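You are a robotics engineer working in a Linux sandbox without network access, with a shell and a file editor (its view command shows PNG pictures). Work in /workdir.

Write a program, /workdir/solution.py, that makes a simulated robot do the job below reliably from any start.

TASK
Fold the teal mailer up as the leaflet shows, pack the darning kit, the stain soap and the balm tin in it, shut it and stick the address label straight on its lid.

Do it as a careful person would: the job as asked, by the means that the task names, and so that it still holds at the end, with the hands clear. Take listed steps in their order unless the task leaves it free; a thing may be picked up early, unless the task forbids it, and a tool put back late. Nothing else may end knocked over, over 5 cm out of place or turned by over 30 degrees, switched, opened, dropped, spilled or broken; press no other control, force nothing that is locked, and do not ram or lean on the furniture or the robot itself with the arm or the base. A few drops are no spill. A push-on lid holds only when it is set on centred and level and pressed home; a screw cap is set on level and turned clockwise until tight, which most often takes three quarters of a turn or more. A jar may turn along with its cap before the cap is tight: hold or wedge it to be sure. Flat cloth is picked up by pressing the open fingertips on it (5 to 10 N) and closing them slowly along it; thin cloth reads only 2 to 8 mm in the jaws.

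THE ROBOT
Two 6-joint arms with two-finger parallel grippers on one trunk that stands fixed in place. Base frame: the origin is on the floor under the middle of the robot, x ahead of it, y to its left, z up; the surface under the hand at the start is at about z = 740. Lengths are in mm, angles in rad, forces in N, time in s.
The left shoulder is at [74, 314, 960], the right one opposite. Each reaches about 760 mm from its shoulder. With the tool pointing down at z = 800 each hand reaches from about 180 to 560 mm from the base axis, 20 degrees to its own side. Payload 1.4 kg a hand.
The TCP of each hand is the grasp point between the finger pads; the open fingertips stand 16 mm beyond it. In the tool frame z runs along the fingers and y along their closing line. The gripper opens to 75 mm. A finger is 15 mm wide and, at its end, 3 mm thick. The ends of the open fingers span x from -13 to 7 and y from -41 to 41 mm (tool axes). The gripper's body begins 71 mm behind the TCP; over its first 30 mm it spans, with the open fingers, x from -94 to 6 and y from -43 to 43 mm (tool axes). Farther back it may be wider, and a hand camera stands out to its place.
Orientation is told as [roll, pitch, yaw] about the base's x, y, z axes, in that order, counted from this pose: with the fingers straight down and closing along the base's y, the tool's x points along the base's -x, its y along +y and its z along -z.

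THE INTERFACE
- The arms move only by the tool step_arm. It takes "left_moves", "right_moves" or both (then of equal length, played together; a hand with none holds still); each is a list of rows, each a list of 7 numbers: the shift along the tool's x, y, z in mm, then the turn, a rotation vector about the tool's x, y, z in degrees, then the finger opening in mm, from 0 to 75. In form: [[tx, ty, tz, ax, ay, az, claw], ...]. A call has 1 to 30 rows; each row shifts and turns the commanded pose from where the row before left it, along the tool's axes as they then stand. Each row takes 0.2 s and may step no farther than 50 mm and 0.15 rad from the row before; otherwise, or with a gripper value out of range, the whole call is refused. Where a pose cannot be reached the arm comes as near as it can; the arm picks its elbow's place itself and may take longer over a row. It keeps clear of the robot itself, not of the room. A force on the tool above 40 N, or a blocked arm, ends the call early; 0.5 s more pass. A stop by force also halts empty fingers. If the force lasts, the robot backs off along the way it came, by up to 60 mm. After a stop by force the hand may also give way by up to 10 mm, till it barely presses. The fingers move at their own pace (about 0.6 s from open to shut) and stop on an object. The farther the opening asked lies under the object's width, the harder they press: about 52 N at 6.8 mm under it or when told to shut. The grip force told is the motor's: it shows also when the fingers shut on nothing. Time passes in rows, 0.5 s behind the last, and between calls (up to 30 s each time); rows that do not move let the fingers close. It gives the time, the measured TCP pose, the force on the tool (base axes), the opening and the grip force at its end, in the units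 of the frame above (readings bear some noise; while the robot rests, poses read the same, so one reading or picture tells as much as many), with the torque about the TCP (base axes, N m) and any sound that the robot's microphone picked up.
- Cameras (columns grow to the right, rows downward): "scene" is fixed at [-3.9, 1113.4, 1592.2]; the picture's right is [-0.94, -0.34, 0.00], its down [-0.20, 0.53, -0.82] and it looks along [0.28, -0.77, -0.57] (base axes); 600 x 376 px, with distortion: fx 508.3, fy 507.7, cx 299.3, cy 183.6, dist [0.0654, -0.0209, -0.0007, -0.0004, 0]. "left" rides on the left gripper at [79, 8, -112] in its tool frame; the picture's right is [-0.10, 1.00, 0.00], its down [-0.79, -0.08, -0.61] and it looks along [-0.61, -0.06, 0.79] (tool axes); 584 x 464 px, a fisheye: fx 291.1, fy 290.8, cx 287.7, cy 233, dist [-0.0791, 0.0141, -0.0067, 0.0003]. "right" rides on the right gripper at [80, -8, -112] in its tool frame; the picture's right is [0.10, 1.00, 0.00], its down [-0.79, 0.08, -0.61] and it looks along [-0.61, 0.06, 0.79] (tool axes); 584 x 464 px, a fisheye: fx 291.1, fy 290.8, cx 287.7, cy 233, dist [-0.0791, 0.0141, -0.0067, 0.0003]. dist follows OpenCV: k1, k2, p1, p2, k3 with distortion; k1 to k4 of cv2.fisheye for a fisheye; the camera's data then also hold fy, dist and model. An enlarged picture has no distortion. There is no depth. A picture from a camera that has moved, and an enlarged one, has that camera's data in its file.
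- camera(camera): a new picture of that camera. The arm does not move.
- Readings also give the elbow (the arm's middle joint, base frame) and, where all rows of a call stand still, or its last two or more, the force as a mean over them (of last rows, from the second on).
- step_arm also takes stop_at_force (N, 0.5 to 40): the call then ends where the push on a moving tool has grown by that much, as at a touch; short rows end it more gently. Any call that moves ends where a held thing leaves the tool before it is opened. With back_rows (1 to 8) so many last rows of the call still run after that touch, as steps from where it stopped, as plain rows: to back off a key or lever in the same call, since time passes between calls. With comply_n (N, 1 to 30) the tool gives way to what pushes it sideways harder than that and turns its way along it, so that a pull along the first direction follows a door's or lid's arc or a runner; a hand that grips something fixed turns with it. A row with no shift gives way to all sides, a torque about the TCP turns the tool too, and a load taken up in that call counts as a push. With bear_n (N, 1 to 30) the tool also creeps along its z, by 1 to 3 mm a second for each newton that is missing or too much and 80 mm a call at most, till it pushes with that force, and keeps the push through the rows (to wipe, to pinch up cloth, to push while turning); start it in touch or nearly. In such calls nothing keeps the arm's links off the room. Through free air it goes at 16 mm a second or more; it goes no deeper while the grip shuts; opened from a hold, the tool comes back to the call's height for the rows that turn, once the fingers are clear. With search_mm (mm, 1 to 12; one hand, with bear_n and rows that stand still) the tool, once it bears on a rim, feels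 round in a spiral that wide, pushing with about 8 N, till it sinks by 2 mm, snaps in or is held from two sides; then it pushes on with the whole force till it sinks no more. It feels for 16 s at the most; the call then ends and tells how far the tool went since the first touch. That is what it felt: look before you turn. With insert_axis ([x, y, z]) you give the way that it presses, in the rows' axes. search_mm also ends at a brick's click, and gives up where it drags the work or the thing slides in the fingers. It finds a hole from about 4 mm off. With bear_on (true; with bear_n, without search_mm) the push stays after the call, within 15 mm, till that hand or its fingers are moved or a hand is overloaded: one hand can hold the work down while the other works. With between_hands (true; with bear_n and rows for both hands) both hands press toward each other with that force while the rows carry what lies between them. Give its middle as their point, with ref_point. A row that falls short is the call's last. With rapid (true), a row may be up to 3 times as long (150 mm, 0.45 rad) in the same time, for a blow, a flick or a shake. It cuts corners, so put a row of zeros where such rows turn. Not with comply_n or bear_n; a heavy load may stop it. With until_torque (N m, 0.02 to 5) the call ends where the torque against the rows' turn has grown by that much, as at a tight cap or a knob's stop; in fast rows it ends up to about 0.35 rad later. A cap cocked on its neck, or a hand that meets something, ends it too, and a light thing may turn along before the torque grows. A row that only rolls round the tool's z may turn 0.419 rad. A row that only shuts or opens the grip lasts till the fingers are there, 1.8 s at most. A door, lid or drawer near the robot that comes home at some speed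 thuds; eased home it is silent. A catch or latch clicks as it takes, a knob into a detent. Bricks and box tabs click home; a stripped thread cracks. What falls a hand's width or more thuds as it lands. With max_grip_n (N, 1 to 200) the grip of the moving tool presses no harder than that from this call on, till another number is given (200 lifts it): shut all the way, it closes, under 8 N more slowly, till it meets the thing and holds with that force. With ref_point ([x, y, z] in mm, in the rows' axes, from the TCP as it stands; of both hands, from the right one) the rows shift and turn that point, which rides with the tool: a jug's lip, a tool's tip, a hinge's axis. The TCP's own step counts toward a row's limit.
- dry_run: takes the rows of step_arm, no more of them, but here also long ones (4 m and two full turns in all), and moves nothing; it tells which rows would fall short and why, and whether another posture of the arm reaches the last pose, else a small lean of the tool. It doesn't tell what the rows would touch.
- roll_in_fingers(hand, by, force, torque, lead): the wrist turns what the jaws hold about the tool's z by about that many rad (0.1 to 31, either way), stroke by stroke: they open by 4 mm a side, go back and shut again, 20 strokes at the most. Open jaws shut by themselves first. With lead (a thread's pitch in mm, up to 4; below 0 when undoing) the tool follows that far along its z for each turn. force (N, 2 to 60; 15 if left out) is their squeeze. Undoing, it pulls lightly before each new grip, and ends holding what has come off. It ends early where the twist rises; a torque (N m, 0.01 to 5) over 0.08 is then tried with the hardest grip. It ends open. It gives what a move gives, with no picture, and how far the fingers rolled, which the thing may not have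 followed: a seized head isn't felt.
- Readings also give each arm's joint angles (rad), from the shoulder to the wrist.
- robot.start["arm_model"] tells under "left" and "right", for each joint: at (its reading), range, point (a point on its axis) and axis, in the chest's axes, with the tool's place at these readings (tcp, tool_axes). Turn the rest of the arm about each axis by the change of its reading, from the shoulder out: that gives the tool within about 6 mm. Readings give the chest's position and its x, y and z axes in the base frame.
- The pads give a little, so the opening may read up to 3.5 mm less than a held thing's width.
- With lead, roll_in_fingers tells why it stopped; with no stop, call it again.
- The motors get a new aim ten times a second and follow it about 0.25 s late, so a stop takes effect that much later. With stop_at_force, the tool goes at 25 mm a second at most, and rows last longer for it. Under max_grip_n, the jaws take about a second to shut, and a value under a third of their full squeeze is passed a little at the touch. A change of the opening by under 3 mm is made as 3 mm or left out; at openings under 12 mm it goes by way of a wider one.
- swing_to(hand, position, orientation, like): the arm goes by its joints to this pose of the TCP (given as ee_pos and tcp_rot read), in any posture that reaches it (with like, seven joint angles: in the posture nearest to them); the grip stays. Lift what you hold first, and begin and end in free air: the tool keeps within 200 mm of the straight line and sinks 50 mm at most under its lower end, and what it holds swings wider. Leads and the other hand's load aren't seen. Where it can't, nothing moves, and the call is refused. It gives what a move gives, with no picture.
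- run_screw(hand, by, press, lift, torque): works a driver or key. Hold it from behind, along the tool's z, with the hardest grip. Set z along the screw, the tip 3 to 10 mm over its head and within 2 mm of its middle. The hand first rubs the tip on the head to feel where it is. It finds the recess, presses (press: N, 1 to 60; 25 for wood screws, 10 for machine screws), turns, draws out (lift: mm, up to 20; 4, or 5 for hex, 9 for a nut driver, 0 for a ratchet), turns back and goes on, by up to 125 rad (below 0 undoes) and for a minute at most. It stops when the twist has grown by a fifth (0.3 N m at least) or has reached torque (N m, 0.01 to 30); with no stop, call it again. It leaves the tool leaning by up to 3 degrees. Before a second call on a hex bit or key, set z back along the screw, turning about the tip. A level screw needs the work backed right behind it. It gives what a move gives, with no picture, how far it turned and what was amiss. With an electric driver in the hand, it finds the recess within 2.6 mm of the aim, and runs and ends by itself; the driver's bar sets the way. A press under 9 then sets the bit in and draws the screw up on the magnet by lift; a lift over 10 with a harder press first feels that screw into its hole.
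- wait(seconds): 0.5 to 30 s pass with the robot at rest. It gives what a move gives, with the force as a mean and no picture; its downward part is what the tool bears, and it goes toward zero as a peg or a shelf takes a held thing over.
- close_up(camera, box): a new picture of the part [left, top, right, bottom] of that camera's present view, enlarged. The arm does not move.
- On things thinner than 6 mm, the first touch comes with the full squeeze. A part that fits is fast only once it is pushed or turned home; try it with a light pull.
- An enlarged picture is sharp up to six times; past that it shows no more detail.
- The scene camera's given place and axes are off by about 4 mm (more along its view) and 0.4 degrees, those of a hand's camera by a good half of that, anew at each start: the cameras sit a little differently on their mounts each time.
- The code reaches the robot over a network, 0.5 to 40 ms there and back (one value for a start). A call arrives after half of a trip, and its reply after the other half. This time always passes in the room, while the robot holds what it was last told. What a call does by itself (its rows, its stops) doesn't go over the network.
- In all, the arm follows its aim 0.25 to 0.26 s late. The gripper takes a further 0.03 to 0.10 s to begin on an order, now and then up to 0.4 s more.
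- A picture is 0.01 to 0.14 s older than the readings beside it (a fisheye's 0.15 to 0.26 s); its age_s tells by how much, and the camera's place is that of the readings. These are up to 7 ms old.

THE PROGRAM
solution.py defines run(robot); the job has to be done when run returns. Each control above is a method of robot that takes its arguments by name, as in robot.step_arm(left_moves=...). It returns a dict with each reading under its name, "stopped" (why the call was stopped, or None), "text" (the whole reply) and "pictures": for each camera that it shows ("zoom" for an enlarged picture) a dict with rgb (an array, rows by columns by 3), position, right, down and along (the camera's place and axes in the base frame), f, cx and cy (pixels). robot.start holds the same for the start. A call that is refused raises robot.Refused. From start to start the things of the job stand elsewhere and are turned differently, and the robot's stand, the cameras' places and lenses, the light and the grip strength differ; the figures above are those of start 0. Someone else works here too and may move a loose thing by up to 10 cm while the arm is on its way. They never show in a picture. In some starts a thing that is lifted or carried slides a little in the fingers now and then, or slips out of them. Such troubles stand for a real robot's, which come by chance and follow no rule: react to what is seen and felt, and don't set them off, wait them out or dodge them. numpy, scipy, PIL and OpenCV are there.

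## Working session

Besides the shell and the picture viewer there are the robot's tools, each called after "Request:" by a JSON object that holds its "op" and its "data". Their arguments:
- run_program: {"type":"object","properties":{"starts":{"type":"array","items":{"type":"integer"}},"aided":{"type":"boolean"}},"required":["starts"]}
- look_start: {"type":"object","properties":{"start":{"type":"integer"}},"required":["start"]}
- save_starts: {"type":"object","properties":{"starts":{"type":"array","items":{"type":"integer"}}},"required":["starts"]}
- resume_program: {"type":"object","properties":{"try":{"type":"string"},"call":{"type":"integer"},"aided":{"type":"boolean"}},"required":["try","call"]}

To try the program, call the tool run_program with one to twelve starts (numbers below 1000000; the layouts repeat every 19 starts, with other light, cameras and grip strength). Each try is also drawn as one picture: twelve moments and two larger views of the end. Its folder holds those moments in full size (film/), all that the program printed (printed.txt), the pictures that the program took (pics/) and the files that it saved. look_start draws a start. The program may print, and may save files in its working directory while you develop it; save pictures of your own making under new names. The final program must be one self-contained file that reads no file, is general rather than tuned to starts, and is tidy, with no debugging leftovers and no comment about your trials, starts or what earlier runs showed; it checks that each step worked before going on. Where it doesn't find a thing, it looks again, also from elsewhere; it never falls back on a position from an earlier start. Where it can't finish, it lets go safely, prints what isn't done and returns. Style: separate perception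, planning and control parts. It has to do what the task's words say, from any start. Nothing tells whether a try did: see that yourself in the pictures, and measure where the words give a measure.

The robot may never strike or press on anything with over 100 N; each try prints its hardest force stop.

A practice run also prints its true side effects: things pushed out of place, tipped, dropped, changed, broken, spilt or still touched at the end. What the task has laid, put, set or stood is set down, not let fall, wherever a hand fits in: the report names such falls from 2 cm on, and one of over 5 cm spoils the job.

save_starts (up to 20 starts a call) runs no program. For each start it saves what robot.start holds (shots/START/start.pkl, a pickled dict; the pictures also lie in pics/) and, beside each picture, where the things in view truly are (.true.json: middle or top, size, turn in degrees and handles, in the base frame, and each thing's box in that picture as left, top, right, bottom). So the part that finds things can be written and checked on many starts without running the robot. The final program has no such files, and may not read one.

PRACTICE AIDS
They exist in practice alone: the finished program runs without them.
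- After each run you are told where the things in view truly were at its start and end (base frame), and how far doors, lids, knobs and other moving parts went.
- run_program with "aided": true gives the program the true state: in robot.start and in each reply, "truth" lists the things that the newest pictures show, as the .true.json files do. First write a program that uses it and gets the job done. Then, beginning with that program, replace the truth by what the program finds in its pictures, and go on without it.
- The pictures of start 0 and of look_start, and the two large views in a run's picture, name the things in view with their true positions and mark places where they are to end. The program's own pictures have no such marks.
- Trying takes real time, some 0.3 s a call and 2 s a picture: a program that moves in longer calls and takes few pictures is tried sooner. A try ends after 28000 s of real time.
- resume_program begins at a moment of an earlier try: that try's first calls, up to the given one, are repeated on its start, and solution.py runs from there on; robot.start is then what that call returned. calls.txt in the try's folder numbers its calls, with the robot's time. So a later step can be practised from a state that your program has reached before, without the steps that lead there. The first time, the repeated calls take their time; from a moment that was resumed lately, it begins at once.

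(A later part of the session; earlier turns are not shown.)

```bash
cd /workdir && cat src/job.py src/room.py src/eyes.py dev.py hooks.py build.py
```

```text
import numpy as np
from geom import *
from mailer import *
from arms import *
from body import *
from outline import *
from things import *
from eyes import *
from room import *


class Worker:
    """Gets about and looks round."""

    def __init__(self, robot):
        self.mover = Mover(robot)
        self.eyes = Eyes(robot, self.mover)
        self.room = Room()

    def router(self, hand, opening=None, blocks=None):
        other = self.mover[OTHER[hand]]
        opening = self.mover[hand].opening if opening is None else opening
        return Router(self.mover[hand], opening, arm_balls(other, other.q, other.width),
                      self.room.blocks() if blocks is None else blocks)

    def travel(self, hand, goal, opening=None, rest=0, blocks=None):
        """Takes the hand through free air to a pose or a posture."""
        arm = self.mover[hand]
        if goal.shape == (4, 4):
            seed = arm.posture(goal)
            if seed is None or arm.chain.margin(seed) < 0:
                raise Trouble(f'the {hand} hand cannot reach {np.round(goal[:3, 3])}')
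            goal = arm.joints_for(goal, seed)[0]
        widest = max(arm.opening, opening or 0)
        self.mover.swing(hand, self.router(hand, widest, blocks).route(arm.command_q, goal), opening, rest)

    def rest(self, hand):
        """Takes the hand up and out of the way."""
        self.travel(hand, pose((270, SIDE[hand] * 400, TABLE + 230), DOWN))

    def view_from(self, hand, target, distances, slopes, near=None, shun=()):
        """A picture of the target from a free posture, near the given one and away from the shunned eyes."""
        router = self.router(hand)
        near = self.mover[hand].q if near is None else near
        points = vantage_points(router, target, distances, slopes) or vantage_points(router, target, (200, 480), (25, 90), 900)
        points.sort(key=lambda p: router.distance(p[0], near) + sum(3 * max(0, 160 - np.linalg.norm(p[1] - e)) for e in shun))
        for q, _ in points[:3]:
            try:
                self.travel(hand, q, rest=2)
                return self.eyes.take(hand)
            except Trouble:
                continue
        raise Trouble(f'the {hand} hand finds no place to look from')

    def find_blank(self):
        views = self.eyes.first_views()
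        for attempt in range(3):
            T = rough_blank(views)
            if T is not None:
                return T
            for hand, s in SIDE.items():
                lifted = shifted(self.mover[hand].aim, (0, 0, 20))
                self.mover.go(hand, [lifted, pose((300, s * (330 - 140 * attempt), lifted[2, 3]), DOWN)], rest=2)
            views = [self.eyes.take(name) for name in ('scene', *SIDE)]
        raise Trouble('the flat mailer is not to be seen')

    def sight_blank(self, view, sightings):
        spread = (25, 25, 15, 3, 3, 4) if view.name in SIDE else (20, 20, 8, 1, 1, 3)
        fit = fit_mailer([view], self.room.mailer, spread, {})
        if fit.support > 0.8 and fit.hits.sum() > 90:
            sightings.append(Sighting(view, fit))

    def calibrate(self):
        """Looks at the flat blank from many sides to learn where the hands and cameras truly are."""
        room, eyes = self.room, self.eyes
        for attempt in range(3):
            sightings = []
            for hand in SIDE:
                self.rest(OTHER[hand])
                self.mover.go(hand, Way(opening=0))
                middle = apply(room.mailer.T, (60, 0, 0))
                points = vantage_points(self.router(hand), middle, (270, 420), (35, 90), 900, attempt)
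                for q in most_varied([q for q, _ in points], 10):
                    self.travel(hand, q, rest=2)
                    self.sight_blank(eyes.take(hand), sightings)
            self.rest('right')
            view = eyes.close_up(apply(room.mailer.T, (90, 0, 0)), 330)
            if view is not None:
                self.sight_blank(view, sightings)
            blank, misfits = eyes.calibrate(sightings, room.mailer.T)
            room.mailer = Mailer(blank)
            good = [s.view for s, m in zip(sightings, misfits) if m < 2.5]
            if all(sum(v.name == hand for v in good) >= 7 for hand in SIDE):
                return good
        raise Trouble('the cameras cannot be matched with the arms')

    def search(self, hand, name, views):
        """Finds an item or the label: in the given views or else in new ones, then from close by."""
        spots = [(430, 350), (300, 480), (580, 400), (420, 560), (400, 100), (400, -150)]
        for spot in [None] + spots:
            if spot is not None:
                views = [self.view_from(hand, vec(spot[0], SIDE[hand] * spot[1], TABLE), (330, 420), (55, 90))]
            T = rough_label(views) if name == 'label' else rough_item(views, name)
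            if T is not None:
                T, misfit = fit_solid(views, name, T, 40)
                if misfit < 4:
                    return T
        raise Trouble(f'the {name} is not to be seen')

    def survey(self):
        room = self.room
        room.mailer = Mailer(self.find_blank())
        room.far = apply(room.mailer.T, (316, 0, 0))[0] + 30
        views = self.calibrate()
        self.eyes.learn_table(views, room.mailer.T)
        room.far = bare_table_ends(views, room.mailer.T)
        room.label = self.search('right', 'label', views)
        room.feeder = room.label @ pose((FEEDER_BEHIND_LABEL, 0, -FEEDER[2]))
        for name in ITEMS:
            room.items[name] = self.search('left', name, views)


class Job(Worker):
    def steps(self):
        return [self.survey]


def run(robot):
    job = Job(robot)
    for step in job.steps():
        step()
import numpy as np
from geom import *
from mailer import *
from body import *
from things import *


class Room:
    """What is known of the things on the table."""

    def __init__(self):
        self.mailer = self.label = self.feeder = None
        self.items = {}
        self.far = None

    def fixed(self):
        """Blocks round what must not be touched. Until the feeder is found, it may be anywhere."""
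        leaflet = [(pose((self.far, 0, TABLE), rot(EY, 30)) @ pose((100, 0, 130)), vec(100, 900, 170))]
        if self.feeder is None:
            return leaflet + [(lying(500, 0, 0, 50), vec(500, 900, 50))]
        return leaflet + [(self.feeder @ pose((0, 0, FEEDER[2] / 2)), np.array(FEEDER) / 2 + 1)] + (
            [] if self.label is None else [(self.label, np.array(LABEL) / 2 + 1)])

    def loose(self, but=None):
        return [(T @ pose((0, 0, ITEMS[name][2] / 2)), np.array(ITEMS[name]) / 2) for name, T in self.items.items() if name != but]

    def blocks(self):
        return self.fixed() + self.loose() + self.mailer.blocks()


def looking(eye, target, side):
    """The tool's pose that puts its camera at eye, on the given side, with the target clear of the fingers."""
    R = tool_axes(target - eye, side) @ rot(EY, 15)
    return pose(eye - R @ vec(79, 0, -112), R)


def vantage_points(router, target, distances, slopes, count=260, seed=0):
    """Free postures from which the hand's camera sees the target: (motor angles, eye, clearance)."""
    random, found = np.random.default_rng(seed), []
    for _ in range(count):
        slope, around = random.uniform(*slopes), random.uniform(60, 300)
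        eye = target + random.uniform(*distances) * vec(cosd(slope) * cosd(around), cosd(slope) * sind(around), sind(slope))
        turn = random.uniform(70, 290)
        q = router.arm.posture(looking(eye, target, vec(cosd(turn), sind(turn), 0.3)))
        if q is not None and router.arm.chain.margin(q) > 0.2:
            line = np.c_[np.linspace(eye, target, 8)[:-2], np.linspace(10, 45, 6)]
            if clear_of_balls(line[None], router.others)[0] > 0:
                found.append((q, eye))
    if not found:
        return []
    room = router.clearance(np.array([q for q, _ in found]))
    return [(q, eye) for (q, eye), r in zip(found, room) if r > 30]


def most_varied(postures, count):
    """Postures that differ as much as can be, in an order that keeps the ways short."""
    weights, chosen = vec(1.5, 1, 1, 1.5, 1.5, 1), [postures[0]]
    while len(chosen) < min(count, len(postures)):
        chosen.append(max(postures, key=lambda q: min(np.linalg.norm((q - c) * weights) for c in chosen)))
    ordered = [chosen.pop(0)]
    while chosen:
        ordered.append(chosen.pop(int(np.argmin([np.linalg.norm(q - ordered[-1]) for q in chosen]))))
    return ordered
import numpy as np
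from scipy.optimize import least_squares
from geom import *
from camera import *
from mailer import *
from arms import *
from body import *
from outline import *
from things import *

ARM_SPREAD = vec(1, 1, 1, 5, 2, 2, 15, 15, 15, 0.5, 0.5, 0.5, 3, 3, 6, 0.3, 0.3, 0.3)
SCENE_SPREAD = vec(4, 4, 8, 0.4, 0.4, 0.4)


def nudge(c):
    return pose(c[:3], exp_rot(np.radians(c[3:6])))


class Sighting:
    """Where one picture puts the flat blank, and how firmly."""

    def __init__(self, view, fit):
        self.view, self.blank, self.camera = view, fit.mailer.T, view.pose
        lever = np.eye(6)
        lever[:3, 3:] = -np.radians(cross_matrix(self.blank[:3, 3] - self.camera[:3, 3]))
        wobble = np.diag(np.repeat((0.6, 0.15) if view.name in SIDE else (0.3, 0.02), 3) ** 2)
        covariance = 0.5 * np.linalg.inv(fit.information)[:6, :6] + lever @ wobble @ lever.T
        self.whiten = np.linalg.inv(np.linalg.cholesky(covariance))

    def misfit(self, camera, blank):
        seen = self.camera @ inv(camera) @ blank
        return self.whiten @ np.r_[seen[:3, 3] - self.blank[:3, 3], np.degrees(rotvec(seen[:3, :3] @ self.blank[:3, :3].T))]


class Eyes:
    """Takes pictures, and knows where the cameras truly are."""

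    def __init__(self, robot, mover):
        self.robot, self.mover = robot, mover
        pictures = robot.start['pictures']
        self.mount = {h: inv(mover[h].read) @ View(pictures[h]).pose for h in SIDE}
        self.scene, self.scene_error = View(pictures['scene']), np.zeros(6)
        self.table = {}

    def camera_pose(self, view, calibration=None):
        if view.name not in SIDE:
            error = nudge(self.scene_error if calibration is None else calibration)
            return self.scene.pose @ error @ inv(self.scene.pose) @ view.told
        arm = self.mover[view.name]
        c = arm.calibration if calibration is None else calibration
        return arm.true_at(view.q, c, view.sag) @ self.mount[view.name] @ nudge(c[12:])

    def develop(self, name, data):
        view = View(data)
        view.name, view.told = name, view.pose
        if name in SIDE:
            arm = self.mover[name]
            view.q = arm.chain.ik(view.told @ inv(self.mount[name]), arm.q)[0]
            view.sag = arm.sag(view.q)
        view.pose, view.table = self.camera_pose(view), self.table.get(name)
        view.hide(np.vstack([arm_balls(arm, arm.q, arm.width)[0] for arm in self.mover.arms.values()]))
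        return view

    def first_views(self):
        return [self.develop(name, data) for name, data in self.robot.start['pictures'].items()]

    def take(self, name):
        return self.develop(name, self.robot.camera(camera=name)['pictures'][name])

    def close_up(self, point, radius):
        """An enlarged picture from the scene camera, or None where the point is out of its view."""
        scene = self.scene
        centre, half = scene.project(point), radius * scene.f[0] / np.linalg.norm(point - scene.pose[:3, 3])
        size = vec(scene.width, scene.height)
        low, high = np.clip(centre - half * vec(1, 0.75), 0, size), np.clip(centre + half * vec(1, 0.75), 0, size)
        if (high - low).min() < 30:
            return None
        reply = self.robot.close_up(camera='scene', box=[int(v) for v in (*low, *high)])
        return self.develop('scene', reply['pictures']['zoom'])

    def calibrate(self, sightings, blank):
        """Adjusts both arms, the scene camera and the blank's pose to all sightings; gives the pose and the misfits."""
        parts = {'left': slice(0, 18), 'right': slice(18, 36), 'scene': slice(36, 42)}
        spread = np.r_[ARM_SPREAD, ARM_SPREAD, SCENE_SPREAD, 100, 100, 30]

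        def placed(x):
            return blank @ pose((x[42], x[43], 0), rot(EZ, x[44]))

        def misfits(x):
            return np.array([s.misfit(self.camera_pose(s.view, x[parts[s.view.name]]), placed(x)) for s in sightings])

        x, trust = np.zeros(len(spread)), np.ones((len(sightings), 1))
        for _ in range(3):
            x = least_squares(lambda x: np.r_[(trust * misfits(x)).ravel(), x / spread], x, x_scale=spread, max_nfev=6).x
            size = np.sqrt((misfits(x) ** 2).mean(1))
            trust = 1 / np.sqrt(1 + (size[:, None] / 2) ** 4)
        for hand in SIDE:
            self.mover[hand].calibrate(x[parts[hand]])
        self.scene_error = x[parts['scene']]
        for s in sightings:
            s.view.pose = self.camera_pose(s.view)
        return placed(x), size

    def learn_table(self, views, blank):
        for name in ('scene', *SIDE):
            colours = [c for v in views if v.name == name for c in [table_colour(v, blank)] if c is not None]
            self.table[name] = np.median(colours, 0) if colours else vec(190, 178, 150)
        for view in views:
            view.table = self.table[view.name]


# DEVELOPMENT HARNESS
import os, sys, pickle, time as _time, traceback, builtins
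np.set_printoptions(precision=1, suppress=True, linewidth=220)
_log = open('log.txt', 'w')
def say(*a): builtins.print(*a, file=_log, flush=True)
SHORT = {'front wall': 'front', 'back wall': 'back', 'tuck flap': 'tuck'}
def _short(n):
    n = n[12:]; n = SHORT.get(n, n)
    return n.replace(' lid wing', ' wing').replace(' wall top', ' top').replace(' wall', '')
def _abbr(n): return {'front': 'F', 'back': 'B', 'lid': 'L', 'tuck': 'T'}.get(n) or ''.join(w[0] for w in n.split())
def _fs(f): return ' '.join('%s%.0f' % (_abbr(k), v) for k, v in f.items() if abs(v) > 1.5)
def _key(r): return '%.1f_%.0f_%.0f' % (r['time_s'], sum(r['left_ee_pos']), sum(r['right_ee_pos']))
class Spy:
    def __init__(s, robot):
        s.robot, s.start, s.truth, s.all, s.calls, s.key, s.kcall, s.G = robot, dict(robot.start), [], {}, 0, None, 0, np.eye(4)
        s.Refused = getattr(robot, 'Refused', Exception); s.note(robot.start); s.now = robot.start['time_s']
    def note(s, r):
        if r.get('truth'):
            s.truth = r['truth']; s.all.update({t['name']: t for t in r['truth']})
        s.now = r.get('time_s', 0) or getattr(s, 'now', 0)
    def __getattr__(s, name):
        def call(**k):
            r = getattr(s.robot, name)(**k); s.calls += 1; s.note(r)
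            if name == 'step_arm':
                s.key, s.kcall, s.last = _key(r), s.calls, r
                bad = [l for l in r['text'].split('\n') if 'out of reach' in l]
                if r['stopped'] or bad: say('   STOP call', s.calls, (r['stopped'] or '')[:150], [b[:200] for b in bad], _where())
                for l in r['text'].split('\n'):
                    if l.startswith('heard'): say('   ', l, _where())
            return r
        return call
    def thing(s, name):
        t = s.all.get(name)
        return t and s.G @ pose((*t['centre'][:2], t['centre'][2] - t['size'][2] / 2), rot(EZ, t['yaw'] + (90 if name in ('teal mailer', 'address label') else 0)))
    def folds(s): return {_short(t['name']): t['now'] for t in s.truth if 'now' in t and t['name'].startswith('teal')}
    def brief(s):
        T = s.thing('teal mailer'); f = s.folds()
        return '' if T is None else 'TRUE %.0f,%.0f,%.0f t%g %s' % (T[0, 3], T[1, 3], heading(T), s.all['teal mailer']['tilt'], _fs({k: f[k] for k in PANELS if k in f}))
def _where(): return '<'.join('%s:%d' % (f.name, f.lineno) for f in traceback.extract_stack()[::-1] if f.name not in ('_where', 'call', 'send', 'play', 'move', 'go', 'swing', 'run', '<module>', 'wrapped', 'attempt'))[:70]
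def _err(T, U, period=360): return 'none' if T is None or U is None else '%s %.0f' % ((inv(U) @ T)[:3, 3], wrap(heading(T) - heading(U), period))
def _save(job, spy, index):
    state = dict(index=index, G=spy.G, all=spy.all, calls=spy.kcall, start={k: v for k, v in spy.first.items() if k != 'truth'},
                 arms={h: {k: v for k, v in vars(a).items() if k != 'chain'} for h, a in job.mover.arms.items()},
                 eyes=(job.eyes.mount, job.eyes.scene_error, job.eyes.table), mailer=(job.room.mailer.T, job.room.mailer.folds),
                 room={k: v for k, v in vars(job.room).items() if k != 'mailer'},
                 job={k: v for k, v in vars(job).items() if k not in ('mover', 'eyes', 'room')})
    os.makedirs('/tmp/states', exist_ok=True); pickle.dump(state, open('/tmp/states/' + spy.key, 'wb')); pickle.dump(state, open('state%02d.pkl' % index, 'wb'))
def _load(spy):
    want = np.array(_key(spy.start).split('_'), float)
    near = [f for f in os.listdir('/tmp/states') if (np.abs(np.array(f.split('_'), float) - want) <= (.25, 1, 1)).all()]
    return pickle.load(open(max(('/tmp/states/' + f for f in near), key=os.path.getmtime), 'rb'))
def restore(spy, s):
    spy.start, spy.G, spy.all, spy.calls = s['start'], s['G'], s['all'] | spy.all, s['calls']; job = Job(spy)
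    for h, v in s['arms'].items(): vars(job.mover[h]).update(v)
    job.eyes.mount, job.eyes.scene_error, job.eyes.table = s['eyes']
    vars(job.room).update(s['room']); job.room.mailer = Mailer(*s['mailer']); vars(job).update(s['job'])
    return job
def run(robot):
    global SPY
    SPY = spy = Spy(robot); first = 0
    if robot.start['time_s'] > 0:
        s = _load(spy); job = restore(spy, s); first = s['index']; job.mover.take(robot.start); spy.key, spy.kcall = _key(robot.start), spy.calls
    else: job = Job(spy)
    spy.first, spy.job = spy.start, job; t0 = _time.process_time()
    exec(open('/workdir/hooks.py').read(), globals())
    try:
        for i, step in list(enumerate(job.steps()))[first:LAST + 1]:
            name = getattr(step, '__name__', None) or step.func.__name__ + str(step.args)
            if i: _save(job, spy, i)
            say('== %d %s call %d t=%.0f' % (i, name, spy.kcall, spy.now), spy.brief())
            step(); after(job, spy, i)
        if spy.key: _save(job, spy, i + 1)
        say('== END call %d t=%.0f cpu %.0f' % (spy.kcall, spy.now, _time.process_time() - t0), spy.brief())
    except Exception as e:
        say('FAIL', repr(e), [(f.name, f.lineno) for f in traceback.extract_tb(e.__traceback__)][1:], 'call', spy.calls, spy.brief())
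        failed(job, spy)
LAST = 99
_cal = Eyes.calibrate
def _calibrate(s, sightings, blank):
    T, size = _cal(s, sightings, blank); U = SPY.thing('teal mailer')
    say('calib', ''.join(x.view.name[0] for x in sightings), size, 'gauge', _err(T, U))
    for h in SIDE: say('   ', s.mover[h].calibration)
    if U is not None: SPY.G = T @ inv(U)
    pickle.dump([dict(name=x.view.name, rgb=x.view.rgb, pose=x.view.pose, clear=x.view.clear > .5, f=x.view.f, centre=x.view.centre, dist=x.view.dist, fisheye=x.view.fisheye) for x in sightings], open('views.pkl', 'wb'))
    return T, size
Eyes.calibrate = _calibrate
def after(job, spy, i):
    r = job.room
    if i == 0: say('far %.0f' % (r.far - apply(r.mailer.T, (316, 0, 0))[0]), 'label', _err(r.label, spy.thing('address label')), *['| ' + _err(T, spy.thing(n), 180) for n, T in r.items.items()])
def failed(job, spy): pass
"""build.py [dev]: joins src/ into solution.py"""
import re,sys,os
PARTS=[('GEOMETRY AND MODELS',['geom','mailer']),('PERCEPTION',['camera','outline','things','eyes']),('PLANNING',['body','room','plans','stages']),('CONTROL',['arms','worker','job'])]
head=open('src/head.txt').read() if os.path.exists('src/head.txt') else ''
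imports=set(); out=[]
for title,mods in PARTS:
    out.append('# '+'-'*118+'\n# '+title+'\n# '+'-'*118+'\n')
    for m in mods:
        if not os.path.exists(f'src/{m}.py'): continue
        body=[]
        for l in open(f'src/{m}.py'):
            if re.match(r'from \w+ import \*',l): continue
            if re.match(r'(import|from) ',l): imports.add(l.strip()); continue
            body.append(l)
        out.append(''.join(body).strip('\n')+'\n\n')
std=sorted(i for i in imports if i.split()[1] in('re','functools','itertools')); rest=sorted(imports-set(std),key=lambda i:(i.startswith('from'),i))
text=head+'\n'.join(sorted(std,key=lambda i:(i.startswith('from'),i)))+'\n\n'+'\n'.join(rest)+'\n\n'+'\n'.join(out).rstrip('\n')+'\n'
if 'dev' in sys.argv: text+=open('dev.py').read()
open('solution.py','w').write(text); compile(text,'solution.py','exec'); print(text.count('\n'),'lines')
```

```bash
cd /workdir && cat src/geom.py src/mailer.py
```

```text
import numpy as np
from scipy.spatial.transform import Rotation

TABLE = 740.0
TIP = 16.0
SIDE = {'left': 1, 'right': -1}
OTHER = {'left': 'right', 'right': 'left'}
DOWN = np.diag([-1.0, 1.0, -1.0])
EX, EY, EZ = np.eye(3)


class Trouble(Exception):
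    """A step did not work out."""


def vec(*a):
    return np.array(a, float)


def unit(v):
    return np.asarray(v, float) / (np.linalg.norm(v, axis=-1, keepdims=True) + 1e-12)


def sind(deg):
    return np.sin(np.radians(deg))


def cosd(deg):
    return np.cos(np.radians(deg))


def cross_matrix(w):
    return np.array([[0, -w[2], w[1]], [w[2], 0, -w[0]], [-w[1], w[0], 0]])


def rot(axis, deg):
    return exp_rot(unit(axis) * np.radians(deg))


def rotvec(R):
    return Rotation.from_matrix(R).as_rotvec()


def exp_rot(w):
    a = np.sqrt(w[0] ** 2 + w[1] ** 2 + w[2] ** 2)
    K = cross_matrix(w)
    if a < 1e-9:
        return np.eye(3) + K
    return np.eye(3) + np.sin(a) / a * K + (1 - np.cos(a)) / a ** 2 * K @ K


def pose(p=(0, 0, 0), R=None):
    T = np.eye(4)
    T[:3, 3] = p
    if R is not None:
        T[:3, :3] = R
    return T


def inv(T):
    return pose(-T[:3, :3].T @ T[:3, 3], T[:3, :3].T)


def apply(T, P):
    return np.asarray(P, float) @ T[:3, :3].T + T[:3, 3]


def shifted(T, d):
    return pose(T[:3, 3] + d, T[:3, :3])


def hinge(point, axis, deg):
    R = rot(axis, deg)
    return pose(np.asarray(point, float) - R @ point, R)


def blend(A, B, s):
    w = rotvec(A[:3, :3].T @ B[:3, :3])
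    return pose(A[:3, 3] + s * (B[:3, 3] - A[:3, 3]), A[:3, :3] @ exp_rot(s * w))


def gap(A, B):
    """Distance (mm) and angle (degrees) between two poses."""
    return (np.linalg.norm(A[:3, 3] - B[:3, 3]),
            np.degrees(np.linalg.norm(rotvec(A[:3, :3].T @ B[:3, :3]))))


def heading(T):
    return np.degrees(np.arctan2(T[1, 0], T[0, 0]))


def wrap(deg, period=360.0):
    return (deg + period / 2) % period - period / 2


def tool_axes(along, camera_side):
    """Tool orientation from the fingers' direction and the side on which the camera rides."""
    z = unit(along)
    x = unit(np.asarray(camera_side, float) - z * (z @ camera_side))
    return np.column_stack([x, np.cross(z, x), z])


def lying(x, y, yaw, z=0.0):
    """Pose of a thing that lies level, z above the table."""
    return pose((x, y, TABLE + z), rot(EZ, yaw))


def from_rpy(rpy):
    return Rotation.from_euler('xyz', rpy).as_matrix() @ DOWN


class Chain:
    """Forward and inverse kinematics of one arm, from the model that the robot tells."""
    USED = [0, 1, 3, 4, 5, 6]

    def __init__(self, model, chest):
        def pick(key):
            return np.array(model[key], float)[self.USED]
        self.at, self.range = pick('at'), pick('range')
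        self.point = pick('point') + chest
        self.axis = unit(pick('axis'))
        self.cross = np.array([cross_matrix(a) for a in self.axis])
        axes = Rotation.from_matrix(np.array(model['tool_axes']).T).as_matrix()
        self.home = pose(np.array(model['tcp']) + chest, axes)

    def solve(self, T):
        """Joint angles for pose T in closed form (limits not applied), or None where it is too far."""
        P, A = self.point, self.axis
        z0, z = self.home[:3, 2], T[:3, 2]
        wrist0 = P[5] + z0 * (z0 @ (P[4] - P[5]))
        wrist = apply(T @ inv(self.home), wrist0)
        out0 = np.cross(A[1], EZ)
        out0 *= np.sign(out0 @ (wrist0 - P[0]))
        out = unit((wrist - P[0]) * (1, 1, 0))

        def planar(v, ahead=out0):
            return complex(v @ ahead, v[2])
        upper, fore, hand = planar(P[2] - P[1]), planar(P[3] - P[2]), planar(wrist0 - P[3])
        pitch = np.angle(planar(z, out) / planar(z0))
        span = planar(wrist - P[0], out) - planar(P[1] - P[0]) - hand * np.exp(1j * pitch)
        c = (abs(upper) ** 2 + abs(span) ** 2 - abs(fore) ** 2) / (2 * abs(upper) * abs(span))
        if abs(c) > 1:
            return None
        elbow = abs(upper) * np.exp(1j * (np.angle(span) + np.arccos(c)))
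        turns = np.diff([0, np.angle(elbow / upper), np.angle((span - elbow) / fore), pitch])
        side = np.cross(out0, EZ)
        change = np.zeros(6)
        change[0] = np.arctan2(np.cross(out0, out)[2], out0 @ out) * A[0][2]
        change[1:4] = turns * np.sign(A[1:4] @ side)
        rest = exp_rot(-side * pitch) @ exp_rot(-A[0] * change[0]) @ T[:3, :3]
        change[4] = np.arctan2(np.cross(z0, rest[:, 2]) @ A[4], z0 @ rest[:, 2])
        x0, x = self.home[:3, 0], exp_rot(-A[4] * change[4]) @ rest[:, 0]
        change[5] = np.arctan2(np.cross(x0, x) @ A[5], x0 @ x)
        middle = self.range.mean(1)
        return middle + wrap(self.at + change - middle, 2 * np.pi)

    def frames(self, q):
        """Tool pose, and a point on and the direction of each joint's axis; q may be a stack of postures."""
        turn = (q - self.at)[..., None, None]
        joints = np.zeros(q.shape + (4, 4))
        joints[..., :3, :3] = np.eye(3) + np.sin(turn) * self.cross + (1 - np.cos(turn)) * (self.cross @ self.cross)
        joints[..., :3, 3] = self.point - np.einsum('...jab,jb->...ja', joints[..., :3, :3], self.point)
        joints[..., 3, 3] = 1
        for j in range(1, 6):
            joints[..., j, :, :] = joints[..., j - 1, :, :] @ joints[..., j, :, :]
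        R = joints[..., :3, :3]
        return (joints[..., 5, :, :] @ self.home, np.einsum('...jab,jb->...ja', R, self.point) + joints[..., :3, 3],
                np.einsum('...jab,jb->...ja', R, self.axis))

    def fk(self, q):
        return self.frames(q)[0]

    def jacobian(self, q):
        T, points, axes = self.frames(q)
        return T, np.vstack([np.cross(axes, T[:3, 3] - points).T, axes.T])

    def ik(self, T, q0, steps=40):
        """Joint angles (limits not applied) nearest to q0 for pose T, and the remaining error."""
        q = np.array(q0, float)
        weight = vec(1, 1, 1, 200, 200, 200)
        for _ in range(steps):
            now, J = self.jacobian(q)
            e = np.r_[T[:3, 3] - now[:3, 3], rotvec(T[:3, :3] @ now[:3, :3].T)] * weight
            if np.linalg.norm(e) < 0.05:
                break
            J = J * weight[:, None]
            dq = np.linalg.solve(J.T @ J + 30 * np.eye(6), J.T @ e)
            q += dq * min(1.0, 0.4 / np.abs(dq).max())
        return q, np.linalg.norm(e)

    def margin(self, q):
        return np.minimum(q - self.range[:, 0], self.range[:, 1] - q).min(-1)
import numpy as np
from geom import *

CARD = 3.0


def both_halves(half):
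    return half + [(x, -y) for x, y in half[::-1]]


def cut_pattern():
    """The blank's panels: name -> (parent, point on the crease, its axis, outline).

    The mailer's frame lies under the middle of its base, x toward the lid and y to the left.
    """
    ear = [(65.5, 100), (66, 155), (70, 159), (113, 159), (127, 133), (129, 100)]
    wing = [(134, 92), (138, 107), (150, 123), (170, 139.5), (186, 149.5), (227, 150), (248, 92)]
    panels = {
        'base': (None, (0, 0), EY, both_halves([(-64, 103), (64, 103)])),
        'front': ('base', (-64, 0), EY, both_halves([(-121, 0.1), (-124, 7), (-131, 10), (-131, 100), (-64, 100)])),
        'back': ('base', (64, 0), -EY, both_halves([(64, 100), (132.5, 100)])),
        'lid': ('back', (132.5, 0), -EY, both_halves([(132.5, 92), (255, 92)])),
        'tuck': ('lid', (255, 0), -EY, both_halves([(255, 87), (296, 87), (310, 81), (316, 67)])),
    }
    for side, s in SIDE.items():
        for name, parent, y, outline in (
                ('front ear', 'front', 100, [(-x, y) for x, y in ear]),
                ('back ear', 'back', 100, ear),
                ('wing', 'lid', 92, wing),
                ('outer', 'base', 103, [(-64, 103), (-64, 171), (64, 171), (64, 103)]),
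                ('top', side + ' outer', 171, [(-62, 171), (-62, 178), (62, 178), (62, 171)]),
                ('inner', side + ' top', 178, [(-60, 178), (-58, 242.6), (58, 242.6), (60, 178)])):
            panels[f'{side} {name}'] = (parent, (0, s * y), s * EX, [(x, s * y) for x, y in outline])
    return {name: (parent, vec(*point, CARD / 2), axis, np.array([(*p, CARD / 2) for p in outline], float))
            for name, (parent, point, axis, outline) in panels.items()}


PANELS = cut_pattern()


def panel_pose(name, folds):
    """Where the folds (degrees, by panel) take a panel of the flat blank."""
    parent, point, axis, _ = PANELS[name]
    if parent is None:
        return np.eye(4)
    return panel_pose(parent, folds) @ hinge(point, axis, folds.get(name, 0.0))


class Mailer:
    """The mailer's pose and the angles of its folds."""

    def __init__(self, T, folds=None):
        self.T, self.folds = T, {name: 0.0 for name in PANELS} | (folds or {})

    def changed(self, T=None, folds=None):
        return Mailer(self.T if T is None else T, self.folds | (folds or {}))

    def poses(self):
        poses = {None: self.T}
        for name, (parent, point, axis, _) in PANELS.items():
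            poses[name] = poses[parent] @ hinge(point, axis, self.folds[name])
        return np.array([poses[name] for name in PANELS])

    def blocks(self):
        """Each panel as a thin block: (pose of its middle, half sizes)."""
        blocks = []
        for T, (_, _, _, outline) in zip(self.poses(), PANELS.values()):
            low, high = outline.min(0), outline.max(0)
            blocks.append((T @ pose((low + high) / 2), (high - low + (0, 0, CARD)) / 2))
        return blocks
```

```bash
cd /workdir && cat src/camera.py src/outline.py src/things.py
```

```text
import cv2
import numpy as np
from geom import *


class View:
    """One picture with its camera: pose (x right, y down, z along) and lens."""

    def __init__(self, data):
        self.rgb = np.ascontiguousarray(data['rgb'])
        self.height, self.width = self.rgb.shape[:2]
        axes = np.column_stack([data['right'], data['down'], data['along']])
        self.pose = pose(data['position'], Rotation.from_matrix(axes).as_matrix())
        self.f = vec(data['f'], data.get('fy', data['f']))
        self.centre = vec(data['cx'], data['cy'])
        self.fisheye = data.get('model') == 'fisheye'
        self.dist = np.array(data.get('dist', np.zeros(5)), float)
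        self.red, green, blue = cv2.split(self.rgb.astype(np.float32))
        self.teal = np.minimum(1 - (self.red + 4) / ((green + blue) / 2 + 4), 2 * (green + 4) / (blue + 4) - 1.25)
        self.clear = np.ones((self.height, self.width), np.float32)

    def pixels(self, P):
        """Pixels of points given in the camera's own axes."""
        x, y, z = P[..., 0], P[..., 1], P[..., 2]
        k = self.dist
        if self.fisheye:
            r = np.hypot(x, y) + 1e-9
            t = np.minimum(np.arctan2(r, z), 1.5)
            s = t * (1 + t * t * (k[0] + t * t * (k[1] + t * t * (k[2] + t * t * k[3])))) / r
            a, b = x * s, y * s
        else:
            z = np.maximum(z, 1.0)
            a, b = x / z, y / z
            r2 = np.minimum(a * a + b * b, 1.5)
            s = 1 + r2 * (k[0] + r2 * (k[1] + r2 * k[4]))
            a, b = (a * s + 2 * k[2] * a * b + k[3] * (r2 + 2 * a * a),
                    b * s + k[2] * (r2 + 2 * b * b) + 2 * k[3] * a * b)
        return np.stack([a, b], -1) * self.f + self.centre

    def project(self, P):
        return self.pixels(apply(inv(self.pose), P))

    def rays(self, uv):
        """Unit directions of pixels, in the camera's own axes."""
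        ab = (np.asarray(uv, float) - self.centre) / self.f
        k = self.dist
        if self.fisheye:
            r = np.linalg.norm(ab, axis=-1) + 1e-9
            t = r.copy()
            for _ in range(12):
                t = np.minimum(r / (1 + t * t * (k[0] + t * t * (k[1] + t * t * (k[2] + t * t * k[3])))), 1.5)
            return np.concatenate([ab * (np.sin(t) / r)[..., None], np.cos(t)[..., None]], -1)
        d = np.concatenate([ab, np.ones(ab.shape[:-1] + (1,))], -1)
        for _ in range(6):
            d[..., :2] += (np.asarray(uv, float) - self.pixels(d * 100)) / self.f
        return d / np.linalg.norm(d, axis=-1, keepdims=True)

    def on_plane(self, uv, z):
        d = self.rays(uv) @ self.pose[:3, :3].T
        return self.pose[:3, 3] + d * ((z - self.pose[2, 3]) / np.minimum(d[..., 2:], -1e-3))

    def hide(self, balls):
        """Marks as not clear what balls (x, y, z, radius) cover, and the black rim round a fisheye's picture."""
        u, v = np.meshgrid(np.arange(1.5, self.width, 4), np.arange(1.5, self.height, 4))
        uv = np.stack([u, v], -1)
        centres = apply(inv(self.pose), balls[:, :3])
        distance = np.linalg.norm(centres, axis=1)
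        far = distance > balls[:, 3] + 50
        edge = np.sqrt(1 - (balls[far, 3] / distance[far]) ** 2)
        clear = (self.rays(uv) @ unit(centres[far]).T < edge).all(-1)
        if self.fisheye:
            clear &= np.linalg.norm((uv - self.centre) / self.f, axis=-1) < 0.96
        self.clear = cv2.resize(clear.astype(np.float32), (self.width, self.height))

    def sees(self, uv):
        inside = (uv >= 2).all(-1) & (uv < (self.width - 3, self.height - 3)).all(-1)
        return inside & (sample(self.clear, uv) > 0.5)

    def hues(self, table):
        """Redness, blueness and brightness of each pixel, compared with the table's colour."""
        ratio = (cv2.GaussianBlur(self.rgb, (0, 0), 0.6).astype(np.float32) + 2) / np.float32(table + 2)
        return np.log(ratio[..., 0] / ratio[..., 1]), np.log(ratio[..., 2] / ratio[..., 1]), ratio.mean(-1)


def sample(image, uv):
    """Bilinear samples of an image at an array of pixels."""
    flat = uv.reshape(-1, 2).astype(np.float32)
    count = len(flat)
    grid = np.zeros((-(-max(count, 1) // 1024) * 1024, 2), np.float32)
    grid[:count] = flat
    out = cv2.remap(image, grid.reshape(-1, 1024, 2), None, cv2.INTER_LINEAR, borderMode=cv2.BORDER_REPLICATE)
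    return out.reshape((-1,) + image.shape[2:])[:count].reshape(uv.shape[:-1] + image.shape[2:])
import cv2
import numpy as np
from geom import *
from camera import *
from mailer import *

TEAL = 0.27


def outline_samples():
    """Points along all panels' edges in the flat blank: panel, place, direction and outward normal."""
    rows = []
    for index, (_, _, _, outline) in enumerate(PANELS.values()):
        spin = np.sign(np.cross(outline, np.roll(outline, -1, 0))[:, 2].sum())
        for a, b in zip(outline, np.roll(outline, -1, 0)):
            n, along = max(1, int(np.linalg.norm(b - a) / 6)), unit(b - a)
            rows += [(index, a + (b - a) * (i + 0.5) / n, along, spin * np.cross(along, EZ)) for i in range(n)]
    return [np.array(column) for column in zip(*rows)]


def carried_by(name):
    """Which panels turn with a panel's fold."""
    def lineage(panel):
        return [] if panel is None else [panel] + lineage(PANELS[panel][0])
    return np.array([name in lineage(panel) for panel in PANELS])


SAMPLES = outline_samples()
CARRIED = {name: carried_by(name) for name in PANELS}


class Silhouette:
    """The points of the mailer's outline that stand against the background in one view."""

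    def __init__(self, view, poses):
        panel, place, along, outward = SAMPLES
        R = poses[panel, :3, :3]
        P = np.einsum('nab,nb->na', R, place) + poses[panel, :3, 3]
        along, outward = np.einsum('nab,nb->na', R, along), np.einsum('nab,nb->na', R, outward)
        covered = np.zeros((view.height, view.width), np.uint8)
        uv = view.project(P)
        for index in range(len(poses)):
            cv2.fillPoly(covered, [np.int32(np.clip(uv[panel == index], -999, 1999) * 8)], 1, shift=3)
        across = unit(np.cross(along, P - view.pose[:3, 3]))
        across *= np.sign((across * outward).sum(1))[:, None]
        P = P + across * (CARD / 2 * np.abs((across * R[:, :, 2]).sum(1)))[:, None]
        uv = view.project(P)
        normal = unit((view.project(P + along) - uv)[:, ::-1] * (1, -1))
        scale = ((view.project(P + across) - uv) * normal).sum(1)
        normal *= np.sign(scale)[:, None]
        scale = np.abs(scale)
        outside = uv + normal * np.maximum(4, 4 * scale)[:, None]
        keep = (view.sees(uv) & view.sees(outside) & (sample(covered, outside) == 0)
                & (sample(covered, uv - normal * (2 + 2 * scale)[:, None]) == 1))
        self.view, self.panel, self.points, self.across = view, panel[keep], P[keep], across[keep]
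        self.uv, self.normal, self.scale = uv[keep], normal[keep], scale[keep]

    def edges(self, reach):
        """How far out (pixels) the nearest step from teal to a pale ground lies, and where there is one."""
        step = 0.5 if reach < 10 else 1.0
        s = np.arange(-reach - 3, reach + 3.01, step)
        uv = self.uv[:, None] + self.normal[:, None] * s[:, None]
        red, teal, k = sample(self.view.red, uv), sample(self.view.teal, uv), int(3 / step)
        rise = (red[:, 2:] - red[:, :-2])[:, k - 1:1 - k]
        s = s[k:-k]
        fits = ((teal[:, :-2 * k] > TEAL) & (teal[:, 2 * k:] < TEAL - 0.1) & (red[:, 2 * k:] > 1.35 * red[:, :-2 * k] + 16)
                & self.view.sees(uv[:, k:-k]))
        peak = (rise >= np.roll(rise, 1, 1)) & (rise >= np.roll(rise, -1, 1)) & (rise > 6 * step)
        merit = np.where(fits & peak, rise / (1 + (2 * s / reach) ** 2), 0)[:, 1:-1]
        best, row = merit.argmax(1) + 1, np.arange(len(merit))
        a, b, c = rise[row, best - 1], rise[row, best], rise[row, best + 1]
        return s[best] + step * 0.5 * (a - c) / np.minimum(a - 2 * b + c, -1e-3), merit.max(1) > 0

    def verdict(self):
        """For each point, whether the picture confirms it and whether it speaks against it."""
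        offset, found = self.edges(4)
        slack = np.maximum(2.0, 2.0 * self.scale)
        step = self.normal * (slack + 2)[:, None]
        inner, outer = sample(self.view.teal, self.uv - step), sample(self.view.teal, self.uv + step)
        bright = sample(self.view.red, self.uv - step) > 90
        hit = found & (np.abs(offset) < slack)
        return hit, ~hit & ((outer > TEAL) | (inner < TEAL) & bright)


class Fit:
    """The mailer fitted to its outline in some views.

    The guess is trusted to within spread: shifts (mm) and turns (degrees) along the base's axes,
    and degrees by fold for the folds that may differ.
    """

    def __init__(self, views, guess, spread, fold_spread, start=None, reach=30.0):
        self.views, self.guess, self.loose = views, guess, list(fold_spread)
        self.spread = np.r_[spread, list(fold_spread.values())] + 1e-4
        self.change = np.zeros(len(self.spread))
        if start is not None:
            self.change[:len(start)] = start
        for mm in np.geomspace(reach, 2.5, 11):
            self.improve(mm)
        self.mailer = self.changed()
        poses = self.mailer.poses()
        self.hits, self.misses = np.zeros(len(PANELS)), np.zeros(len(PANELS))
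        for view in views:
            outline = Silhouette(view, poses)
            for count, which in zip((self.hits, self.misses), outline.verdict() if len(outline.uv) else ()):
                np.add.at(count, outline.panel[which], 1)
        self.support = self.hits.sum() / (self.hits.sum() + self.misses.sum() + 10)
        self.doubt = np.sqrt(np.diag(np.linalg.inv(self.information)))

    def changed(self):
        T, c = self.guess.T, self.change
        return self.guess.changed(pose(T[:3, 3] + c[:3], exp_rot(np.radians(c[3:6])) @ T[:3, :3]),
                                  {name: self.guess.folds[name] + d for name, d in zip(self.loose, c[6:])})

    def improve(self, reach):
        mailer = self.changed()
        poses = mailer.poses()
        rows, errors, weights = [np.zeros((0, len(self.change)))], [[]], [[]]
        for view in self.views:
            outline = Silhouette(view, poses)
            if len(outline.uv) < 3:
                continue
            offset, found = outline.edges(int(max(3, reach * np.median(outline.scale))))
            P, m, panel, scale = (a[found] for a in (outline.points, outline.across, outline.panel, outline.scale))
            J = [m, np.radians(np.cross(P - mailer.T[:3, 3], m))]
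            for name in self.loose:
                T, (_, point, axis, _) = poses[list(PANELS).index(name)], PANELS[name]
                J.append(np.radians(np.cross(P - apply(T, point), m) @ (T[:3, :3] @ axis)) * CARRIED[name][panel])
            rows.append(np.column_stack(J))
            errors.append(offset[found] / scale)
            weights.append(1 / (4 + 2 / scale ** 2 + 0.5 * reach ** 2 * (reach > 4)))
        J, error, weight = np.vstack(rows), np.concatenate(errors), np.concatenate(weights)
        step = np.zeros(len(self.change))
        for _ in range(4):
            w = weight / (1 + ((error - J @ step) / (0.4 * reach)) ** 2)
            self.information = (J.T * w) @ J + np.diag(self.spread ** -2.0)
            step = np.linalg.solve(self.information, (J.T * w) @ error - self.change / self.spread ** 2)
        self.change += step


def fit_mailer(views, guess, spread, fold_spread):
    """The best fit; where the guess itself does not lead to a good one, others round it are tried."""
    random = np.random.default_rng(0)
    best = Fit(views, guess, spread, fold_spread)
    for attempt in range(24):
        if best.support > 0.9 - 0.006 * attempt:
            break
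        start = best.spread * random.normal(size=len(best.spread))
        start[6:] *= attempt % 2
        fit = Fit(views, guess, spread, fold_spread, start, 45.0 if attempt < 4 else 25.0)
        if fit.hits.sum() - fit.misses.sum() > best.hits.sum() - best.misses.sum():
            best = fit
    return best
import cv2
import numpy as np
from scipy.optimize import least_squares
from geom import *
from camera import *
from mailer import *
from outline import *

ITEMS = {'darning kit': (75, 48, 17), 'balm tin': (50, 50, 17), 'stain soap': (70, 40, 17)}
LABEL = (90, 60, 0)
FEEDER = (118, 120, 75)
FEEDER_BEHIND_LABEL = 38.0


def colour_mask(view, table, name):
    red, blue, bright = view.hues(table)
    return {'darning kit': (red > 0.13) & (blue > 0.09) & (bright > 0.4),
            'stain soap': (blue < -0.33) & (red < 0.2) & (bright > 0.4),
            'balm tin': (red > 0.13) & (blue < -0.05) & (blue > -3.2 * red) & (bright < 0.72),
            'label': (np.abs(red + 0.04) < 0.12) & (blue > 0.06) & (bright > 0.7),
            'feeder': (bright < 0.45) & (blue > 0.15) & (view.teal < TEAL),
            'table': (np.abs(red) < 0.06) & (np.abs(blue) < 0.09) & (bright > 0.45)}[name]


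class TopView:
    """The working area seen from above, as a grid; rows run along x and columns along y."""
    CELL = 4.0
    X, Y = np.arange(40, 960, CELL), np.arange(-800, 800, CELL)

    def __init__(self, views, masks, z=0.0):
        """Each cell gets the mean of the masks, which run from -1 to 1, over the views that see it."""
        P = np.stack([*np.meshgrid(self.X, self.Y, indexing='ij'), np.full((len(self.X), len(self.Y)), TABLE + z)], -1)
        total, seen = np.zeros(P.shape[:2], np.float32), np.zeros(P.shape[:2], np.float32)
        self.best = np.full(P.shape[:2], -1, np.float32)
        for view, mask in zip(views, masks):
            uv = view.project(P)
            sees = view.sees(uv) & (unit(P - view.pose[:3, 3])[..., 2] < -0.35)
            value = sample(np.float32(mask), uv)
            total, seen, self.best = total + sees * value, seen + sees, np.where(sees, np.maximum(self.best, value), self.best)
        self.map, self.seen = np.float32(total / np.maximum(seen, 1)), seen > 0

    def match(self, shapes, yaws, band):
        """Where polygons with weights, and a band of the opposite round them, fit best: pose and score up to 1."""
        r = int((max(np.linalg.norm(outline, axis=1).max() for outline, _ in shapes) + band) / self.CELL) + 2
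        padded, best = cv2.copyMakeBorder(self.map, r, r, r, r, cv2.BORDER_CONSTANT, value=0), (-np.inf, None)
        for yaw in yaws:
            template = np.zeros((2 * r + 1, 2 * r + 1), np.float32)
            for outline, weight in shapes:
                corners = np.asarray(outline)[:, :2] @ rot(EZ, yaw)[:2, :2].T / self.CELL + r
                cv2.fillPoly(template, [np.int32(corners[:, ::-1] * 8)], weight, shift=3)
            ring = (cv2.distanceTransform(np.uint8(template == 0), cv2.DIST_L2, 3) < band / self.CELL) & (template == 0)
            inner, outer = template > 0, (template < 0) | ring
            template = np.float32(inner / inner.sum() - outer / outer.sum()) / 2
            _, score, _, (column, row) = cv2.minMaxLoc(cv2.matchTemplate(padded, template, cv2.TM_CCORR))
            if score > best[0]:
                best = score, lying(self.X[row], self.Y[column], yaw)
        return best[1], best[0]


def rectangle(size, x=0.0):
    return np.array([(x + a * size[0] / 2, b * size[1] / 2, 0) for a, b in ((1, 1), (-1, 1), (-1, -1), (1, -1))])


def corners_of(name):
    """The corners of an item's solid shape, or of the label, about the middle of its underside."""
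    size = ITEMS.get(name, LABEL)
    rim = [rot(EZ, a) @ EX * size[0] / 2 for a in range(0, 360, 10)] if name == 'balm tin' else rectangle(size)
    return np.vstack([rim, np.array(rim) + (0, 0, size[2])])


def rough_blank(views):
    masks = [np.where(v.teal > TEAL, 1, np.where(v.red > 90, -1, 0)) for v in views]
    shapes = [(outline + (-90, 0, 0), 1) for _, _, _, outline in PANELS.values()]
    T, score = TopView(views, masks).match(shapes, range(-180, 180, 4), 30)
    return T @ pose((-90, 0, 0)) if score > 0.45 else None


def table_colour(view, blank):
    """The colour of the bare table round the blank."""
    ring = [(90 + x, y, 0) for x in range(-160, 200, 20) for y in (-275, -260, 260, 275)]
    ring += [(x, s * y, 0) for x in range(140, 320, 15) for y in (170, 190, 210, 230) for s in (1, -1)]
    uv = view.project(apply(blank, ring))
    colours = sample(view.rgb.astype(np.float32), uv)[view.sees(uv)]
    return np.median(colours, 0) if len(colours) > 10 else None


def rough_item(views, name):
    masks = [2.0 * colour_mask(v, v.table, name) - 1 for v in views]
    shape = corners_of(name)
    T, score = TopView(views, masks, 12).match([(shape[:len(shape) // 2], 1)], range(0, 180, 15), 16)
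    return T if score > 0.4 else None


def rough_label(views):
    masks = [2.0 * colour_mask(v, v.table, 'feeder') - 1 for v in views]
    shapes = [(rectangle(FEEDER, FEEDER_BEHIND_LABEL), 1), (rectangle(LABEL), -1)]
    T, score = TopView(views, masks, FEEDER[2]).match(shapes, range(-180, 180, 6), 16)
    return shifted(T, (0, 0, FEEDER[2])) if score > 0.35 else None


def blob_near(view, name, T, reach):
    """The rim of the patch of a thing's colour that lies nearest to T, among those that are wholly in view."""
    mask = np.uint8(colour_mask(view, view.table, name))
    centre = view.project(T[:3, 3])
    scale = view.f[0] / np.linalg.norm(T[:3, 3] - view.pose[:3, 3])
    mask = cv2.morphologyEx(mask, cv2.MORPH_CLOSE, np.ones((int(3 * scale) * 2 + 1,) * 2, np.uint8))
    mask = cv2.morphologyEx(mask, cv2.MORPH_OPEN, np.ones((3, 3), np.uint8))
    expected = cv2.contourArea(cv2.convexHull(np.float32(view.project(apply(T, corners_of(name))))))
    hulls = [cv2.convexHull(c)[:, 0].astype(float) for c in cv2.findContours(mask, cv2.RETR_EXTERNAL, cv2.CHAIN_APPROX_NONE)[0]]
    hulls = [h for h in hulls if 0.45 < cv2.contourArea(np.float32(h)) / expected < 2.0
             and np.linalg.norm(h.mean(0) - centre) < reach * scale and view.sees(h).all()]
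    if not hulls:
        return None
    hull = min(hulls, key=lambda h: np.linalg.norm(h.mean(0) - centre))
    return hull + 0.4 * unit(hull - hull.mean(0))


def fit_solid(views, name, T, reach=130.0, free=(1, 1, 0, 0, 0, 1)):
    """The pose near T at which a thing's shape covers its patches best, and the misfit (mm); None if unseen.

    free tells which of the shifts and turns, along T's axes, may change.
    """
    patches = [(v, hull) for v in views for hull in [blob_near(v, name, T, reach)] if hull is not None]
    if not patches:
        return None, np.inf
    ways = np.array([(cosd(a), sind(a)) for a in range(0, 360, 10)])
    corners, free = corners_of(name), np.array(free, bool)

    def placed(x):
        change = np.zeros(6)
        change[free] = x
        return T @ pose(change[:3], exp_rot(np.radians(change[3:])))

    def errors(x):
        P, out = apply(placed(x), corners), []
        for view, hull in patches:
            scale = view.f[0] / np.linalg.norm(P.mean(0) - view.pose[:3, 3])
            out.append(((view.project(P) @ ways.T).max(0) - (hull @ ways.T).max(0)) / scale)
        return np.r_[np.concatenate(out), 1e-3 * x]

    starts = [np.r_[np.zeros(5), yaw][free] for yaw in ((0,) if name in ('label', 'balm tin') else (0, 60, -60))]
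    best = min((least_squares(errors, x, loss='soft_l1') for x in starts), key=lambda s: s.cost)
    return placed(best.x), float(np.sqrt(np.mean(best.fun ** 2)))


def bare_table_ends(views, blank):
    """How far ahead the table is bare behind the blank, where the leaflet stands."""
    masks = [2.0 * (colour_mask(v, v.table, 'table') | (v.teal > TEAL)) - 1 for v in views]
    top = TopView(views, masks)
    end = apply(blank, (300, 0, 0))
    ends = []
    for column in np.flatnonzero(np.abs(top.Y - end[1]) < 90):
        taken = (top.X > end[0]) & ((top.map[:, column] < 0) | ~top.seen[:, column])
        ends.append(top.X[np.argmax(taken)] if taken.any() else top.X[-1])
    return np.percentile(ends, 20)
```

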